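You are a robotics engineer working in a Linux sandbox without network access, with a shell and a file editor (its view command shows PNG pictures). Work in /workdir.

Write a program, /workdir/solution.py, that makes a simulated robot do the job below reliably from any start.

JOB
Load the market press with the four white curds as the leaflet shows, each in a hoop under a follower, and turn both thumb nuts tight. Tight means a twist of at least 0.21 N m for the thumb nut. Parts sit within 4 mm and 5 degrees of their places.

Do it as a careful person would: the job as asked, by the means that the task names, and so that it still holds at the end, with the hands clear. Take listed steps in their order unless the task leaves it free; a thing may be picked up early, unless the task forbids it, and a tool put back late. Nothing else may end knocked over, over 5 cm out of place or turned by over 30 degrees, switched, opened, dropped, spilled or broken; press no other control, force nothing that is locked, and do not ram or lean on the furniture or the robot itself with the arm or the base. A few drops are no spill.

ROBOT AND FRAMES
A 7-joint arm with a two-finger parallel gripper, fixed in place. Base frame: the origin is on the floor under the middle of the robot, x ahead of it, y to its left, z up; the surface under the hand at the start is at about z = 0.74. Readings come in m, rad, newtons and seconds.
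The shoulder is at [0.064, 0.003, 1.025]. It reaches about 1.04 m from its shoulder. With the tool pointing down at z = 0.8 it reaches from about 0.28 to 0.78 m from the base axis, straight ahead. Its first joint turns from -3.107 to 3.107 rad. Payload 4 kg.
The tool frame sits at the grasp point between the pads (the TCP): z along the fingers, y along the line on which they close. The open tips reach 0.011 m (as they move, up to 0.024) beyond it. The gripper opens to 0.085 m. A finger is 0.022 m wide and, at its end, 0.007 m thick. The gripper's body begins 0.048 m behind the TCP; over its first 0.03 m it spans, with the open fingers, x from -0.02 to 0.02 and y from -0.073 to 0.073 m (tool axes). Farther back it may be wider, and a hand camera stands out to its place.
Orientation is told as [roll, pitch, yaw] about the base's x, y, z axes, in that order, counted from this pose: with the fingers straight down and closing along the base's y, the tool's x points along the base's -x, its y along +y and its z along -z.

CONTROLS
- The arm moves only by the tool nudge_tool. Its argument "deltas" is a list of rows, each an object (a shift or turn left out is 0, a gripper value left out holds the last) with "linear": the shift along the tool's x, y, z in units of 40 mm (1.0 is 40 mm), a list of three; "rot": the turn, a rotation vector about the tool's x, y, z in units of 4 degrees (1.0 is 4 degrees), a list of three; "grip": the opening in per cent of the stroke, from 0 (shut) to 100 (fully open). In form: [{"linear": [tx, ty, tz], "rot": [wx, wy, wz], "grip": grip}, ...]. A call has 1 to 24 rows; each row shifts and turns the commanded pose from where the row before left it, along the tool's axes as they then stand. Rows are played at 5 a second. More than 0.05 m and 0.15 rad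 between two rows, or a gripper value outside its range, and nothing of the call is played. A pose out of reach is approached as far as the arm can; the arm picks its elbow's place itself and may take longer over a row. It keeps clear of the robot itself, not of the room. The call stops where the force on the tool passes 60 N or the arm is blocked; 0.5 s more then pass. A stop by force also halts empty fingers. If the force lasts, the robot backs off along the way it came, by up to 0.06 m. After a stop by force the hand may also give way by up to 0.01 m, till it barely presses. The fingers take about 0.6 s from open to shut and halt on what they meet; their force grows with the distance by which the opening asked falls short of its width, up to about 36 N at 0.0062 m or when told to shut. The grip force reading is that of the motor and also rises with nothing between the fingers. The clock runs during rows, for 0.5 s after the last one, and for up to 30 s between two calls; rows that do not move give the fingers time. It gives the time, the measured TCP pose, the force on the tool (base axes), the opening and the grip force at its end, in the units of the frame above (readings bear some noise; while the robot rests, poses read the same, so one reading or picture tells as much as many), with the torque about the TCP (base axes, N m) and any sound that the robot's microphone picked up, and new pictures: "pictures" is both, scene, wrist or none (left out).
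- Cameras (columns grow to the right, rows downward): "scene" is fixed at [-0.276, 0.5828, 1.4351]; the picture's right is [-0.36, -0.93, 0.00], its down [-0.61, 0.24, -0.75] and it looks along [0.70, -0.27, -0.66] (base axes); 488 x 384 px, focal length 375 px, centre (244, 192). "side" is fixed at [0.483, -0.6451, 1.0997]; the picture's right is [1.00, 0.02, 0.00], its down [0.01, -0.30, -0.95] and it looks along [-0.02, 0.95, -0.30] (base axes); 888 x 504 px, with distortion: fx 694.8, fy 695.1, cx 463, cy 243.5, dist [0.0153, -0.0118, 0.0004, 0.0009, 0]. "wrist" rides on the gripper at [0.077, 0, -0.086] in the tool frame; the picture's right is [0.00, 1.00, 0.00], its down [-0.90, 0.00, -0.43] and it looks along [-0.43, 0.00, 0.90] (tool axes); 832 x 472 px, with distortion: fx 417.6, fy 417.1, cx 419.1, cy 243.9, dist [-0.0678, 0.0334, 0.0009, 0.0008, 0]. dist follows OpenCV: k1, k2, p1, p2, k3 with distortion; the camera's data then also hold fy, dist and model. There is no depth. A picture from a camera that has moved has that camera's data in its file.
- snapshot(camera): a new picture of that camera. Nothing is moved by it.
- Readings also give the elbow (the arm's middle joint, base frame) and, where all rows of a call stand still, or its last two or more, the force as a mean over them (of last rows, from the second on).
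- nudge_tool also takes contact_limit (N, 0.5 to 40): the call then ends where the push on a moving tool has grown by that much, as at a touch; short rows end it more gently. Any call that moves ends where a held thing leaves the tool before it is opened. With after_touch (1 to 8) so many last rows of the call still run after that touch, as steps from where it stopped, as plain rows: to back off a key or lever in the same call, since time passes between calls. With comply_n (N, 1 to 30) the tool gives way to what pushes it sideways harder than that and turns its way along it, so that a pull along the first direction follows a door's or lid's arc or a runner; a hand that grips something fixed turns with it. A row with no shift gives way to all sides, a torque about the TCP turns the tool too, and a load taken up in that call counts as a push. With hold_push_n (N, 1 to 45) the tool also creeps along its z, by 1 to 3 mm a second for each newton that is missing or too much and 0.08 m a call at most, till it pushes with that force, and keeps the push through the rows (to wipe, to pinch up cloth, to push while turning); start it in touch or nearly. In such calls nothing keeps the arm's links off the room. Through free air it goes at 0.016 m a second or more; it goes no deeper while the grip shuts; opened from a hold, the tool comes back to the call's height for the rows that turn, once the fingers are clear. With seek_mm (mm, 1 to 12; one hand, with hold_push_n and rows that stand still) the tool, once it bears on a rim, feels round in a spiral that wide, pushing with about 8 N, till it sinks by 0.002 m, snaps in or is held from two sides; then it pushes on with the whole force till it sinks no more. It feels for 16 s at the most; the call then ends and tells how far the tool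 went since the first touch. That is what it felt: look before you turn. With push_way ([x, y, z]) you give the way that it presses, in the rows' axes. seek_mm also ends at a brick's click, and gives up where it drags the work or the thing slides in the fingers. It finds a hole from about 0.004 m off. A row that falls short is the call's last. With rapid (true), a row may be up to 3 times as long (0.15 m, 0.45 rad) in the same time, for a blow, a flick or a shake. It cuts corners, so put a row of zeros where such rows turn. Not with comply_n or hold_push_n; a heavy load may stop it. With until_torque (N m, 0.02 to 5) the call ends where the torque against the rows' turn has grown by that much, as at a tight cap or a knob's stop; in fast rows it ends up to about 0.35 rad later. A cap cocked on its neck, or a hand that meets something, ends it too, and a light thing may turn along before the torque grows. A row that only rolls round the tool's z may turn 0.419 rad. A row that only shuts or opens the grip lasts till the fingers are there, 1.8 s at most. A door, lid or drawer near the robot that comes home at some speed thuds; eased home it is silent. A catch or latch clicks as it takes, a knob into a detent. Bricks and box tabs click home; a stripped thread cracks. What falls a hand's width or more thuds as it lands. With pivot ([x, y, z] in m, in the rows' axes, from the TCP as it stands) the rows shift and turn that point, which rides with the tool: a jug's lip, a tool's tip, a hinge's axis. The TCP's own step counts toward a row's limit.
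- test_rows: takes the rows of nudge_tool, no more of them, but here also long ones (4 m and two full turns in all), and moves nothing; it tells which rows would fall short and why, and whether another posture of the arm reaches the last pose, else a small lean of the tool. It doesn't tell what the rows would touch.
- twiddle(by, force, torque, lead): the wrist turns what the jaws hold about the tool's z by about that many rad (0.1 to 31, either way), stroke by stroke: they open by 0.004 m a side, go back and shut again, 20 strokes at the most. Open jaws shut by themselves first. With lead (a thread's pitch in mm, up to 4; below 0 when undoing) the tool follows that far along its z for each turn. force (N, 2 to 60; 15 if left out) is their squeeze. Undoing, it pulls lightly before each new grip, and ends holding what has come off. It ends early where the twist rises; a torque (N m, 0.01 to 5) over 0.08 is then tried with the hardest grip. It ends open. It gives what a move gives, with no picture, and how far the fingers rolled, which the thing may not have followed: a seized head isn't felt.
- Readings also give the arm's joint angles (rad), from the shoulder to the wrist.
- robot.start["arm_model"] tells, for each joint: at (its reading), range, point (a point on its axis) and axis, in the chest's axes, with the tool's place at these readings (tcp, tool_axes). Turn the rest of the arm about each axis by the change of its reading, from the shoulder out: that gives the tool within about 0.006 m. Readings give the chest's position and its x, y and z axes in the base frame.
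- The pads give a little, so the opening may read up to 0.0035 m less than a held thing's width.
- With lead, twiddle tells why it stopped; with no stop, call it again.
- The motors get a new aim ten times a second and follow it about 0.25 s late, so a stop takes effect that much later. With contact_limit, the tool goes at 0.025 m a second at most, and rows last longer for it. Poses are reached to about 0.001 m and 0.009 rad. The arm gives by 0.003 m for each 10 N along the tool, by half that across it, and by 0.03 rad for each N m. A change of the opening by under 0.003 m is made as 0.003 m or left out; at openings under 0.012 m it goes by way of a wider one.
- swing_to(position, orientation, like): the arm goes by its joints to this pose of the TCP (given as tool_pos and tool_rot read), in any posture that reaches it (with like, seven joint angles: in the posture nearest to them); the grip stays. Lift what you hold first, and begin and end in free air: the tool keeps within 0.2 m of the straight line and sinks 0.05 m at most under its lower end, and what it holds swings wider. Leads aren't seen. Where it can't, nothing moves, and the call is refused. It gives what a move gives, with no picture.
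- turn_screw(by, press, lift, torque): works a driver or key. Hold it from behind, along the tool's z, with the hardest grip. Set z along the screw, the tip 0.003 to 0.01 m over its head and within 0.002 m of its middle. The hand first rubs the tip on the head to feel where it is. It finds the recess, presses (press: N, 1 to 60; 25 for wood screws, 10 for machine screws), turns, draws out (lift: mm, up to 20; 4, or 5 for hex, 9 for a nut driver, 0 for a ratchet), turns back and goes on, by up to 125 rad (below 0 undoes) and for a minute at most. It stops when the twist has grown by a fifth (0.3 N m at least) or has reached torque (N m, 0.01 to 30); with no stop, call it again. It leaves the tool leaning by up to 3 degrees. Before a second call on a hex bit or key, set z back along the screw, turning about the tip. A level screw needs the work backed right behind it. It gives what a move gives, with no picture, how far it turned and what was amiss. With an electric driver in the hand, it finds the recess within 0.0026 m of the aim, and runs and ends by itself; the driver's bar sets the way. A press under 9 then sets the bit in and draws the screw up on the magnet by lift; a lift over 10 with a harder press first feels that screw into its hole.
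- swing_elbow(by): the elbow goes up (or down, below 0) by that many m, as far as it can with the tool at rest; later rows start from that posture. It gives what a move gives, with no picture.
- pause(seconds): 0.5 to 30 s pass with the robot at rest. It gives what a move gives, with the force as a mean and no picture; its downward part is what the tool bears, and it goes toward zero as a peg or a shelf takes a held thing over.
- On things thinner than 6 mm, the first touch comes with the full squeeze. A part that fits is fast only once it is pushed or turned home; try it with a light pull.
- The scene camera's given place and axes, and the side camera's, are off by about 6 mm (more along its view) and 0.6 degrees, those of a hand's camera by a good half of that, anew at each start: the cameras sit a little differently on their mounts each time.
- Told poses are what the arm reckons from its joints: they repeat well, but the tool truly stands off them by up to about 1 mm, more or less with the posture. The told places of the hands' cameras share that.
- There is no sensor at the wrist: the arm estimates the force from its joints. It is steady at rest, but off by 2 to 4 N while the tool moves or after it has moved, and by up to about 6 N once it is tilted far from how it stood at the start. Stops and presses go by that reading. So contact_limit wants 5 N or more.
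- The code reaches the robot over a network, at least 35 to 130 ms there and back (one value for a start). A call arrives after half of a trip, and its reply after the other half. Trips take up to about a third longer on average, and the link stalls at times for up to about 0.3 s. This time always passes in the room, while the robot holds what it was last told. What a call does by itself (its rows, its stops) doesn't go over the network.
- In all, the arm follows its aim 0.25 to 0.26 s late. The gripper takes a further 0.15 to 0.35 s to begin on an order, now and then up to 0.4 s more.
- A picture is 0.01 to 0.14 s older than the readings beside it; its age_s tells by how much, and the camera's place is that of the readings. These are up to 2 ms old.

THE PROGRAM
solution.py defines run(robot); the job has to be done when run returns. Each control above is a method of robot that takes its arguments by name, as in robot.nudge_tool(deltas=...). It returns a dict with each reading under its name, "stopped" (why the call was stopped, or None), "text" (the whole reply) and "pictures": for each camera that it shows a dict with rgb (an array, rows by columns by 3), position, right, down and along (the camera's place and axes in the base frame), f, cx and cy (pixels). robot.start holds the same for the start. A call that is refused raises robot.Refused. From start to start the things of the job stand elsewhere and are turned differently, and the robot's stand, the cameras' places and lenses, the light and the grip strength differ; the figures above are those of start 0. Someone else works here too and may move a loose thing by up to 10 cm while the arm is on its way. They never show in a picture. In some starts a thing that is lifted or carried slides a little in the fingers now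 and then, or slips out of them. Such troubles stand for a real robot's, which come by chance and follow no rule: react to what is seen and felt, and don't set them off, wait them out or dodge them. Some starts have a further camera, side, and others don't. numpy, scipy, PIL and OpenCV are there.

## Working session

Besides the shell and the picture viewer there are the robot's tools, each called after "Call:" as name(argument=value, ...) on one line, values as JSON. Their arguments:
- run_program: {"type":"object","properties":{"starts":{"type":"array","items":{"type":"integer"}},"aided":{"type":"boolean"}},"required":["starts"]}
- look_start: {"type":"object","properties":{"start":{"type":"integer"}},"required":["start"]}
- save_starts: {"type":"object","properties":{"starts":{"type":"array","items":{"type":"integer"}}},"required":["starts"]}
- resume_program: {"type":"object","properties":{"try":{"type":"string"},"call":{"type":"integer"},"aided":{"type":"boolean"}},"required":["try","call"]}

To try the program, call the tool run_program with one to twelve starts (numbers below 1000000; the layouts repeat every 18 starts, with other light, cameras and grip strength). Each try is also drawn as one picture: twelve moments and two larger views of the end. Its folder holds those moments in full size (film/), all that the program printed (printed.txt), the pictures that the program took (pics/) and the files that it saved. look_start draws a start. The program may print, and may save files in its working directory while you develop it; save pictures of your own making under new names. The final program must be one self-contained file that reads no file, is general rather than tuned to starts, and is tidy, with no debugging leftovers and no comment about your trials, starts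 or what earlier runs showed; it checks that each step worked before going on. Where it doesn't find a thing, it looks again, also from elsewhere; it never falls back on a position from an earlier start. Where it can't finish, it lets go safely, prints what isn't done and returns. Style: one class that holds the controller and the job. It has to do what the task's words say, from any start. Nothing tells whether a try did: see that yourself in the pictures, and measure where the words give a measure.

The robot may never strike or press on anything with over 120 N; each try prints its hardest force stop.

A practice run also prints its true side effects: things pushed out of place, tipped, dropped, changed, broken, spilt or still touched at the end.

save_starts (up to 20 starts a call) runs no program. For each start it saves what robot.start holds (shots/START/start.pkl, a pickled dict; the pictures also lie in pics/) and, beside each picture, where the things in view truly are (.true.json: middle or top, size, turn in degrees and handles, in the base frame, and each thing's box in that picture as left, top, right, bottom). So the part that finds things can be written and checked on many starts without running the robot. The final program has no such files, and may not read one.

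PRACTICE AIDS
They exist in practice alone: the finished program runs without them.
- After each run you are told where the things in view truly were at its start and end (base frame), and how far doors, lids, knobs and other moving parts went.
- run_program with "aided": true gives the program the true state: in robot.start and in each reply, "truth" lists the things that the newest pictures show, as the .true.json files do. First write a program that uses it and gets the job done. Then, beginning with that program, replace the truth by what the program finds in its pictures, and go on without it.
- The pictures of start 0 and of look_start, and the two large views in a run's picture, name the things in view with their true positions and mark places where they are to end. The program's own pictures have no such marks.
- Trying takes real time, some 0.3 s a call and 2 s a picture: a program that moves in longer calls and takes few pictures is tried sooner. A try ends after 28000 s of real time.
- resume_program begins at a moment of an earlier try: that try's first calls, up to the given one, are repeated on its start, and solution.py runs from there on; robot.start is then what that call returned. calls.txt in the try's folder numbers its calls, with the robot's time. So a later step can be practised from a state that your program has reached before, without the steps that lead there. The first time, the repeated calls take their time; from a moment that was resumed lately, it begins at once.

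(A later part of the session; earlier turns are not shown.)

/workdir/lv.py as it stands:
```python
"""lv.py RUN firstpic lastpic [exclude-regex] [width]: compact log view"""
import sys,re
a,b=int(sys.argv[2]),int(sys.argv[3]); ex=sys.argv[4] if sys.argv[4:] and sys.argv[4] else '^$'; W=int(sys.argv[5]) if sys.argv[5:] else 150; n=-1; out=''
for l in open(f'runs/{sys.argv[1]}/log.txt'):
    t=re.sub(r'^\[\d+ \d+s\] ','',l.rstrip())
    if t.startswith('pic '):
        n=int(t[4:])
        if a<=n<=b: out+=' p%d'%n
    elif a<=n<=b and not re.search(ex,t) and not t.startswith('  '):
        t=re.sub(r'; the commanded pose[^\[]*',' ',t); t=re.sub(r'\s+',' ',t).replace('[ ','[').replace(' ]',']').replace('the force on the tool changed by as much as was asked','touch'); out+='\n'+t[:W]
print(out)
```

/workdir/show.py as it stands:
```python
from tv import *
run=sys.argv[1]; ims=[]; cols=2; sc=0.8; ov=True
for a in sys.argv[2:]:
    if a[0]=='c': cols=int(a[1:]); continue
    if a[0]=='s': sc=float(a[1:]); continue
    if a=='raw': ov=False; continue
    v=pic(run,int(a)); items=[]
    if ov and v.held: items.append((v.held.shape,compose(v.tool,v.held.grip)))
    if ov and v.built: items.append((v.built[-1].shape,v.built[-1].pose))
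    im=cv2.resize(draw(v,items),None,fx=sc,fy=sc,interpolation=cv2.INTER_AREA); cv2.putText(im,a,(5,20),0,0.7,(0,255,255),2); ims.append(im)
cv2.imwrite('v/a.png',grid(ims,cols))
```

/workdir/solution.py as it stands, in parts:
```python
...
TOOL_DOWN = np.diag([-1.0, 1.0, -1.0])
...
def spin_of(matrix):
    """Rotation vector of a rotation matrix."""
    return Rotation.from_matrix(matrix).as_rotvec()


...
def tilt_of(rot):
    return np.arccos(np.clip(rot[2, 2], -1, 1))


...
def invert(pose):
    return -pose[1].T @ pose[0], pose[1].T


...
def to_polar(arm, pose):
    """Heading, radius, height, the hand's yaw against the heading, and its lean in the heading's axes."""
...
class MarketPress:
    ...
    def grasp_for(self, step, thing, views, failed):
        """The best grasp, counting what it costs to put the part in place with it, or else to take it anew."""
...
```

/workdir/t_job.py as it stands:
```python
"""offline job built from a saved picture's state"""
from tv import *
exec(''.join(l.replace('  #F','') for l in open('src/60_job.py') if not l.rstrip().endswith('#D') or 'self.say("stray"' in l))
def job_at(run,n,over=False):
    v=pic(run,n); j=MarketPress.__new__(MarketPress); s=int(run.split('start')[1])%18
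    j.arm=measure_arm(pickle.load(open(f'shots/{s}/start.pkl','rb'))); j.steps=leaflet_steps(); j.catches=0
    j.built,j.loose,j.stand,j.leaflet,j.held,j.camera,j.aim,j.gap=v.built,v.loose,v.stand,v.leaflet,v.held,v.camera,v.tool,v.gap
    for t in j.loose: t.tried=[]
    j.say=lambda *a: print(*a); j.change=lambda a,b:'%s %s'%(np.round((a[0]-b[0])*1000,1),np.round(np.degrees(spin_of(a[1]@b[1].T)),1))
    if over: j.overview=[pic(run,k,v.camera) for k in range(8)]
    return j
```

```bash
cd /workdir && python3 build.py dev && python3 -c "import ast;ast.parse(open('solution.py').read())" && cat > t_q.py <<'E'
from t_job import *
import time
for n in (239,108):
    j=job_at('023_start33',n,over=True)
    step=j.steps[len(j.built)]
    print(n,len(j.built),step.shape.name,[(t.shape.name,np.round(t.pose[0],3),round(np.degrees(tilt_of(t.pose[1])))) for t in j.loose])
    for t in j.loose:
        if t.shape.name==step.shape.name:
            t.shape=step.shape
            t0=time.time()
            g=j.grasp_for(step,t,j.overview,[])
            print(time.time()-t0, g and (round(g.cost,2),g.opening,np.round(to_polar(j.arm,g.tool),3),np.round(g.hold[0],4),np.round(spin_of(TOOL_DOWN@g.hold[1]),2), np.round(spin_of(invert(g.frame)[1]@g.tool[1]@TOOL_DOWN),2)))
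E
python3 t_q.py; cat dev.py | head -80; cat build.py
```

```text
1658 lines
239 16 thumb nut [('thumb nut', array([0.09, 0.62, 0.75]), 40), ('curd', array([0.38, 0.37, 0.77]), 95), ('thumb nut', array([0.34, 0.28, 0.75]), 18), ('follower', array([-0.28,  0.19,  0.77]), 89)]
1.425135612487793 (np.float64(5.15), np.float64(0.054000000000000006), array([ 1.53,  0.63,  0.77,  1.11, -0.38,  0.19]), array([0.  , 0.  , 0.02]), array([0.  , 0.28, 0.  ]), array([ 0.  ,  0.28, -0.  ]))
11.9161536693573 None
108 7 plank [('curd', array([0.49, 0.07, 0.77]), 23), ('hoop', array([0.26, 0.71, 0.78]), 0), ('thumb nut', array([0.12, 0.55, 0.75]), 0), ('bar', array([0.13, 0.46, 0.75]), 18), ('follower', array([0.24, 0.46, 0.76]), 0), ('hoop', array([0.32, 0.64, 0.78]), 0), ('follower', array([0.37, 0.56, 0.77]), 0), ('plank', array([0.8 , 0.09, 0.76]), 0), ('curd', array([0.69, 0.32, 0.77]), 27), ('thumb nut', array([0.1 , 0.62, 0.76]), 43), ('curd', array([0.38, 0.37, 0.77]), 95), ('thumb nut', array([0.34, 0.28, 0.75]), 18), ('follower', array([-0.28,  0.19,  0.77]), 89)]
0.5598311424255371 (np.float64(2.26), np.float64(0.08), array([ 0.12,  0.74,  0.78,  0.76,  0.1 , -0.1 ]), array([0.  , 0.  , 0.02]), array([0.  , 0.14, 0.  ]), array([-0.  ,  0.14, -0.  ]))

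# ================================================================ dev layer
import pickle, time, traceback, base64, os
np.set_printoptions(suppress=True, linewidth=200, precision=3)
SHAPES = {s.name: s for s in (PLANK, BAR, HOOP, CURD, FOLLOWER, NUT, STAND, LEAFLET)}
class Spy:
    def __init__(self, robot): self._r = robot; self.calls = 0; self.start = robot.start; self.Refused = robot.Refused; self.truth = robot.start.get('truth')
    def __getattr__(self, name):
        f = getattr(self._r, name)
        def call(**k):
            r = f(**k); self.calls += 1
            if r.get('truth'): self.truth = r['truth']
            return r
        return call
def pack(t): return None if t is None else {**vars(t), 'shape': t.shape.name}
def unpack(d): return None if d is None else Record(**{**d, 'shape': SHAPES[d['shape']]})
class Dev(MarketPress):
    def __init__(self, robot):
        self.log = open('log.txt', 'w'); self.n = 0; self.t0 = time.time(); self.tag = ''
        super().__init__(Spy(robot))
    def say(self, *a): print('[%d %.0fs]' % (self.robot.calls, self.reply['time_s']), *a, file=self.log, flush=True)
    def change(self, a, b): return '%s %s' % (np.round((a[0] - b[0]) * 1000, 1), np.round(np.degrees(spin_of(a[1] @ b[1].T)), 1))
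    def show(self, things):
        self.say('seen', '; '.join('%s %s t%.0f %.2f' % (t.shape.name, np.round(t.pose[0] * 1000).astype(int), np.degrees(tilt_of(t.pose[1])), t.score) for t in things))
    def state(self):
        return dict(camera=vars(self.camera), built=[pack(t) for t in self.built], loose=[pack(t) for t in self.loose], stand=pack(self.stand), leaflet=pack(self.leaflet), held=pack(self.held), aim=self.aim, calls=self.robot.calls)
    def restore(self, d):
        self.camera = Record(**d['camera']); self.built = [unpack(t) for t in d['built']]; self.loose = [unpack(t) for t in d['loose']]
        self.stand, self.leaflet, self.held, self.aim = unpack(d['stand']), unpack(d['leaflet']), unpack(d['held']), d['aim']
        self.robot.calls = d['calls']
        self.overview = [make_view({**p, 'rgb': cv2.imdecode(p['png'], 1)}, p['gap'], self.camera) for p in d.get('overview', [])]
    def mark(self):
        self.say('==== step', len(self.built), 'real %.0f' % (time.time() - self.t0))
        pickle.dump(self.state(), open('state_%d.pkl' % self.robot.calls, 'wb'))
    def snap(self):
        pic = super().snap(); d = dict(pic)
        d['png'] = cv2.imencode('.png', np.asarray(d.pop('rgb'), np.uint8))[1]
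        d.update(gap=self.gap, state=self.state(), truth=self.robot.truth, who=[f.name for f in traceback.extract_stack()[-6:-1]])
        pickle.dump(d, open('pic_%03d.pkl' % self.n, 'wb')); self.say('pic', self.n); self.n += 1
        return pic
def run(robot):
    job = Dev(robot)
    try:
        if STATE: job.restore(pickle.loads(base64.b64decode(STATE)))
        EXPERIMENT(job)
    except Exception:
        job.say(traceback.format_exc()); print(traceback.format_exc().splitlines()[-1])
    job.say('end real %.0f' % (time.time() - job.t0))
def EXPERIMENT(job):
    job.run()
"""build.py final | dev [state.pkl] [experiment.py]"""
import sys,glob,base64,re
src=''.join(open(f).read() for f in sorted(glob.glob('src/*.py')))
if sys.argv[1]=='final':
    src=''.join(l.replace('  #F','') for l in src.splitlines(True) if not l.rstrip().endswith('#D'))
else:
    src=''.join(l for l in src.splitlines(True) if not l.rstrip().endswith('#F'))
    src+=open('dev.py').read(); st=None
    for a in sys.argv[2:]:
        if a.endswith('.pkl'): 
            import pickle,os,cv2
            d=pickle.load(open(a,'rb')); d['overview']=[]
            for n in range(8):
                f=os.path.dirname(a)+'/pic_%03d.pkl'%n; p=pickle.load(open(f,'rb')); p.pop('state'); p.pop('truth')
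                p['png']=cv2.imencode('.jpg',cv2.imdecode(p['png'],1),[cv2.IMWRITE_JPEG_QUALITY,60])[1]; d['overview'].append(p)
            st=base64.b64encode(pickle.dumps(d))
        else: src+=open(a).read()
    src+='\nSTATE=%r\n'%st
open('solution.py','w').write(src); compile(src,'solution.py','exec'); print(len(src.splitlines()),'lines')
```

```bash
cd /workdir && python3 lv.py 023_start38 90 170 "grip|in hand|seen|error|close|between|shut|settled" 130
```

```text
 p90 p91
release 0.11 0.0177 0.0007 [0.017 0.396 0.844 -1.169 0.122 0.052] p92 p93
guide [-0.4 -0.1 -0.] [-0. 0. -0.] 0.68 p94
guide [0. 1.1 0.] [-0. -0. 0.] 0.6 p95
guide [-0.1 0. 0.] [-0. 0. 0.] 0.6
lowered True [0.3 -0.8 -0.5] [-0.1 0.1 -0.2] [-0.2, 1.0, 0.3] p96
miss [0.187 0.148 -0.032] p97 p98
placed [0.6 -0.4 0.3] [-0.2 -0.2 0.1] 0.67
==== step 7 real 1511 p99 p100
grasp plank 0.16 0.05 0.08 [-0.865 0.559 0.773 0.888 0. 0.] [0.023 0. 0.016] [0. 0. 0.] p101 p102 p103 p104
release 0.16 0.016 0.0007 [-0.001 0.412 0.861 -0.452 0.002 -0.013] p105 p106
stand [-0.1 -0.3 0.1] [-0. 0. 0.] 0.89 p107
stand [0. 0. -0.] [-0. -0. -0.] 0.89 p108
stand [-0. -0. 0.] [0. 0. 0.] 0.89
lowered True [1.7 -1. 0.7] [-0.5 0.1 -0.3] [-1.5, -0.4, 0.3] p109
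miss [1.591 -0.292 1.261] p110 p111
placed [0.4 -0.2 -0.6] [0.3 0.1 -0.2] 0.92
==== step 8 real 1686 p112 p113
grasp hoop 0.02 0.05 0.08000000000000002 [0.639 0.649 0.798 0.054 0. -0.] [0. 0. 0.021] [0. 0. 0.] p114 p115 p116 p117
release 0.01 0.0201 0.0007 [-0.061 0.473 0.9 0.131 -0.001 0.014] p118 p119
guide [0.2 -0.2 -0.] [-0. 0. -0.1] 0.68 p120
guide [0.1 -0. -0.] [-0. -0. -0.1] 0.68 p121
guide [0.1 0. -0.] [-0. -0. -0.1] 0.68
lowered True [-0.2 -1. -0.7] [0. -0.1 -0.] [0.1, 0.9, 1.0] p122
miss [-0.087 -0.067 -0.017] p123 p124
placed [-0. 0.3 -1.] [0.2 -0.6 0.1] 0.78
==== step 9 real 1833 p125 p126
grasp hoop 0.02 0.05 0.08000000000000002 [0.567 0.497 0.798 -0.054 -0. 0.] [0. 0. 0.021] [0. 0. 0.] p127 p128 p129 p130
release 0.02 0.0203 0.0007 [0.019 0.396 0.9 0.227 -0.005 0.014] p131 p132
guide [-0.1 -0.1 -0.] [-0. -0. -0.1] 0.76 p133
guide [-0. -0.1 -0.] [-0. -0. 0.] 0.78 p134
guide [-0. -0. -0.] [-0. -0. 0.1] 0.77
lowered True [-0.2 -1.1 -0.4] [0.1 -0.1 0.2] [0.3, -0.2, 0.4] p135
miss [-0.296 -0.167 -0.128] p136 p137
placed [-0.6 0.2 -1.1] [0.2 -0.7 0.] 0.79
==== step 10 real 1997 p138 p139
grasp curd 0.01 0.05 0.07 [-0.746 0.359 0.79 0.072 0. 0.] [0. 0. 0.021] [0. 0. 0.] p140 p141 p142 p143
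release 0.0 0.033 0.0355 [-0.062 0.472 0.931 -0.037 0.001 0.002] p144 p145
guide [0.3 0.1 0.] [0. -0. 0.] 0.78 p146
guide [-0. 0. 0.] [0. -0. 0.] 0.71 p147
guide [-0. 0. 0.] [0. -0. 0.] 0.65
lowered True [-0. -1.1 -0.3] [0. 0.2 -0.2] [-0.6, 1.4, 0.6] p148
miss [-0.235 -0.355 0.108] p149 p150
placed [-0.6 -0.2 1.2] [0.3 0.8 0.] 0.94
==== step 11 real 2173 p151 p152
grasp curd 0.01 0.0395 0.07 [-0.395 0.57 0.79 0.042 0. 0.] [0. 0. 0.021] [0. 0. 0.] p153 p154 p155 p156
release 0.0 0.0311 0.034 [0.019 0.395 0.931 0.049 0. 0.006] p157 p158
guide [0.3 0.2 0.] [0. -0. -0.] 0.78 p159
guide [-0. -0. 0.] [-0. -0. -0.] 0.74 p160
guide [-0. -0. 0.] [-0. -0. -0.] 0.71
lowered True [0.6 -1. 0.2] [0.2 0.3 0.1] [-0.1, 0.5, 0.7] p161
miss [0.248 -0.095 -0.117] p162 p163
placed [0.4 -0. 1.4] [0.1 0.6 0.] 0.84
==== step 12 real 2335 p164 p165
grasp follower 0.03 0.0135 0.07100000000000001 [0.691 0.412 0.787 -0.338 -0. 0.] [0. 0. 0.022] [0. 0. 0.] p166 p167 p168 p169
release 0.0 0.0345 0.0007 [-0.062 0.472 0.933 -0.037 -0.004 -0.006] p170
```

```bash
cd /workdir && ls runs/023_start38 | grep -v pic_ | head -40; python3 lv.py 023_start38 40 92 "grip|in hand|seen|error|close|between|shut|settled" 130; cat runs/023_start38/printed.txt
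```

```text
calls.txt
film
film.png
log.txt
pics
printed.txt
solution.py
state_1119.pkl
state_119.pkl
state_163.pkl
state_211.pkl
state_261.pkl
state_27.pkl
state_306.pkl
state_350.pkl
state_397.pkl
state_442.pkl
state_486.pkl
state_534.pkl
state_581.pkl
state_626.pkl
state_670.pkl
state_716.pkl
state_74.pkl
state_760.pkl
state_830.pkl
 p40 p41
guide [-0.7 0.7 -0.] [-0. -0. -0.1] 0.79 p42
guide [0.1 0.2 0.1] [-0. -0. -0.1] 0.77 p43
guide [-0. -0. 0.] [-0. -0. 0.] 0.79
lowered True [0.2 -1.3 0.4] [0.1 -0.2 0.] [-0.8, 1.4, 2.0] p44
miss [0.114 -0.049 0.334] p45 p46
placed [0.5 0.2 -0.5] [-0.4 -0.5 0.] 0.62
==== step 3 real 805 p47 p48
grasp curd 0.37 0.0349 0.07 [-0.569 0.489 0.79 0.041 0.006 -0.139] [0.002 0. 0.021] [0. 0.14 0.] p49 p50 p51 p52
release 0.08 0.017 0.0348 [-0.065 0.469 0.844 0.309 0.043 -0.136] p53 p54
guide [-1. 1.2 -0.] [-0. -0. -0.] 0.74 p55
guide [-0.2 -0.4 -0.] [-0. -0. -0.] 0.71 p56
guide [-0. 0. -0.] [-0. -0. 0.] 0.69
lowered True [-0.6 -1.4 0.] [0.1 0.2 0.4] [1.0, 0.8, 1.1] p57
miss [-0.297 -0.367 0.883] p58 p59
placed [-0.6 -0.7 1.3] [-0.2 1.2 -0.] 1.0
==== step 4 real 1001 p60 p61
grasp curd 0.4 0.0322 0.07 [-0.616 0.421 0.79 0.086 -0.012 0.139] [-0.002 0. 0.021] [0. -0.14 0.] p62 p63 p64
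halt stopped in row 1: the held thing left the tool [0.3 -0.9 -43.8] [-0. 0. -0.] [-0.2, 1.6, 0.6] 0.0396
MISHAP the curd slipped in the fingers p65
release 0.09 0.0181 0.0361 [0.019 0.396 0.844 -1.168 0.126 0.055] p66 p67
guide [0. -0.7 -0.] [-0. 0. 0.] 0.71 p68
guide [-0.3 0.6 -0.] [-0. -0. -0.] 0.68 p69
guide [-0.1 0.2 -0.] [-0. -0. 0.] 0.66
lowered True [0.1 -0.6 -0.2] [-0.1 0.3 -0.2] [2.0, 0.5, 0.9] p70
miss [-0.436 0.543 -0.558] p71 p72
placed [0.5 3.4 -0.5] [3.7 0.8 -0.] 0.84
==== step 5 real 1186 p73 p74
grasp follower 0.31 0.0186 0.07100000000000001 [0.344 0.492 0.787 0.008 0.001 -0.14] [0.002 0. 0.022] [0. 0.14 0.] p75 p76 p77 p78
release 0.05 0.0176 0.0007 [-0.063 0.468 0.844 0.306 0.045 -0.132] p79 p80
guide [-0. 0.1 -0.] [-0. 0. -0.] 0.71 p81
guide [-0.2 -0. -0.] [-0. -0. -0.] 0.68 p82
guide [0.1 -0.1 -0.] [-0. -0. 0.] 0.68
lowered True [0.7 -0.7 0.1] [0.4 0.3 0.] [0.3, -0.6, 1.7] p83
miss [0.827 0.111 0.71] p84 p85
placed [0.6 0.6 -0.4] [0.5 0.1 -0.] 0.67
==== step 6 real 1358 p86 p87
grasp follower 0.44 0.0137 0.07100000000000001 [0.525 0.378 0.787 0.347 -0.048 0.131] [-0.002 0. 0.022] [0. -0.14 0.] p88 p89 p90 p91
release 0.11 0.0177 0.0007 [0.017 0.396 0.844 -1.169 0.122 0.052] p92
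Trying again: the curd slipped in the fingers.
Trying again: the thumb nut had to be set down for a new hold.
Trying again: a curd lies outside the press.
The press is loaded and both thumb nuts are tight.
```

```bash
cd /workdir && cat crop.py | head -40; python3 show.py 023_start38 raw 71 72 97 98 110 111 c3 s0.7
```

```text
"""crop.py [cN] [sSIZE] [ov] RUN n:x,y,w ..."""
from tv import *
ims=[]; cols=4; size=380; ov=False
for a in sys.argv[1:]:
    if a=='ov': ov=True; continue
    if a[0]=='c': cols=int(a[1:]); continue
    if a[0]=='s': size=int(a[1:]); continue
    if '_' in a: run=a; continue
    n,*r=a.split(':'); x,y,w=map(int,r[0].split(',')) if r else (420,280,140)
    v=pic(run,int(n)); items=[]
    if ov:
        nx=pic(run,int(n)+1)
        if v.held: h=nx.held or v.held; items.append((as_held(h.shape,v.gap),compose(v.tool,h.grip)))
        items+=[(t.shape,t.pose) for t in nx.built[-3:]]
    k=size/2/w; im=draw(v,items,k); x,y,w=int(x*k),int(y*k),size//2
    im=np.pad(im,((w,w),(w,w),(0,0)))[y:y+2*w,x:x+2*w].copy(); cv2.putText(im,n,(5,20),0,0.7,(0,255,255),2); ims.append(im)
cv2.imwrite('v/a.png',grid(ims,cols))
```

View /workdir/runs/023_start38/film.png

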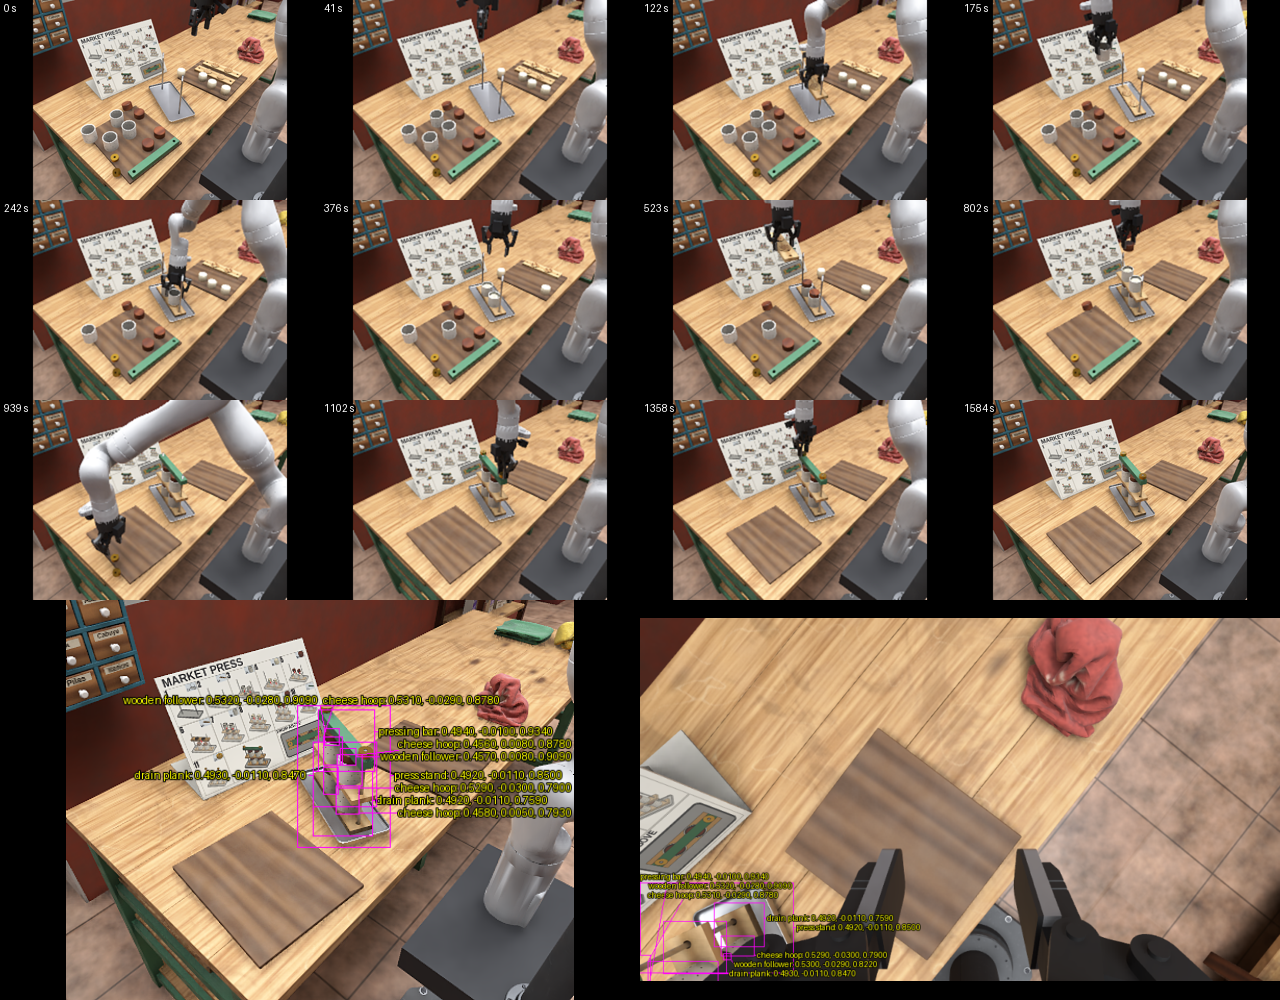

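View /workdir/v/a.png

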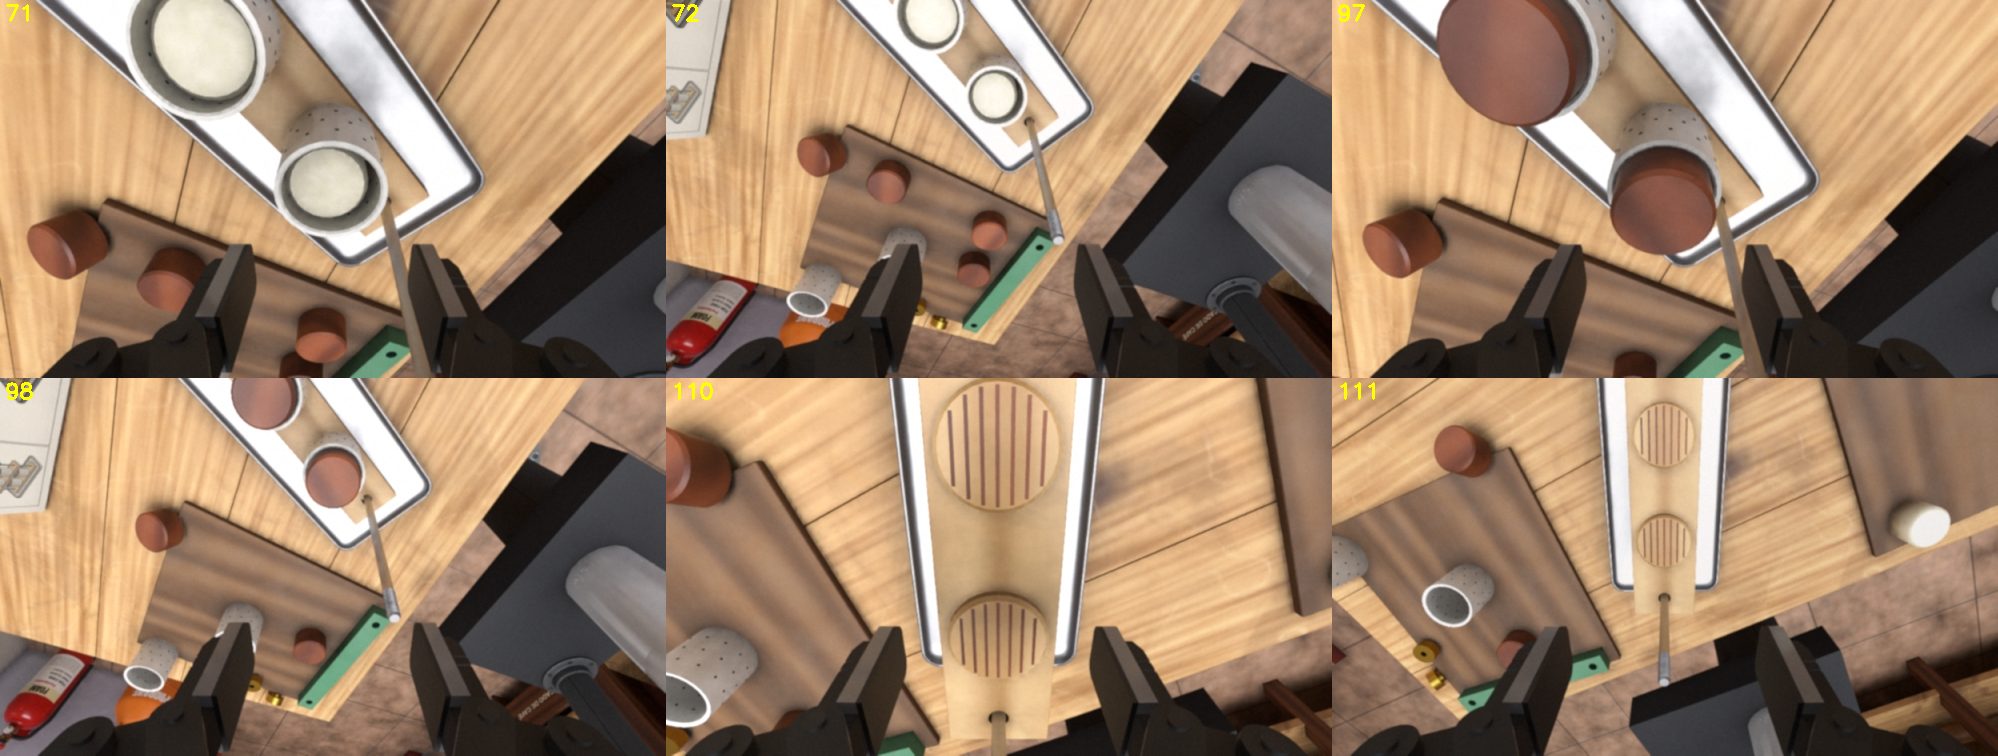

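```bash
cd /workdir && python3 build.py dev; free -m
```

```text
1658 lines
               total        used        free      shared  buff/cache   available
Mem:            3984         425        3301          13         527        3559
Swap:              0           0           0
```

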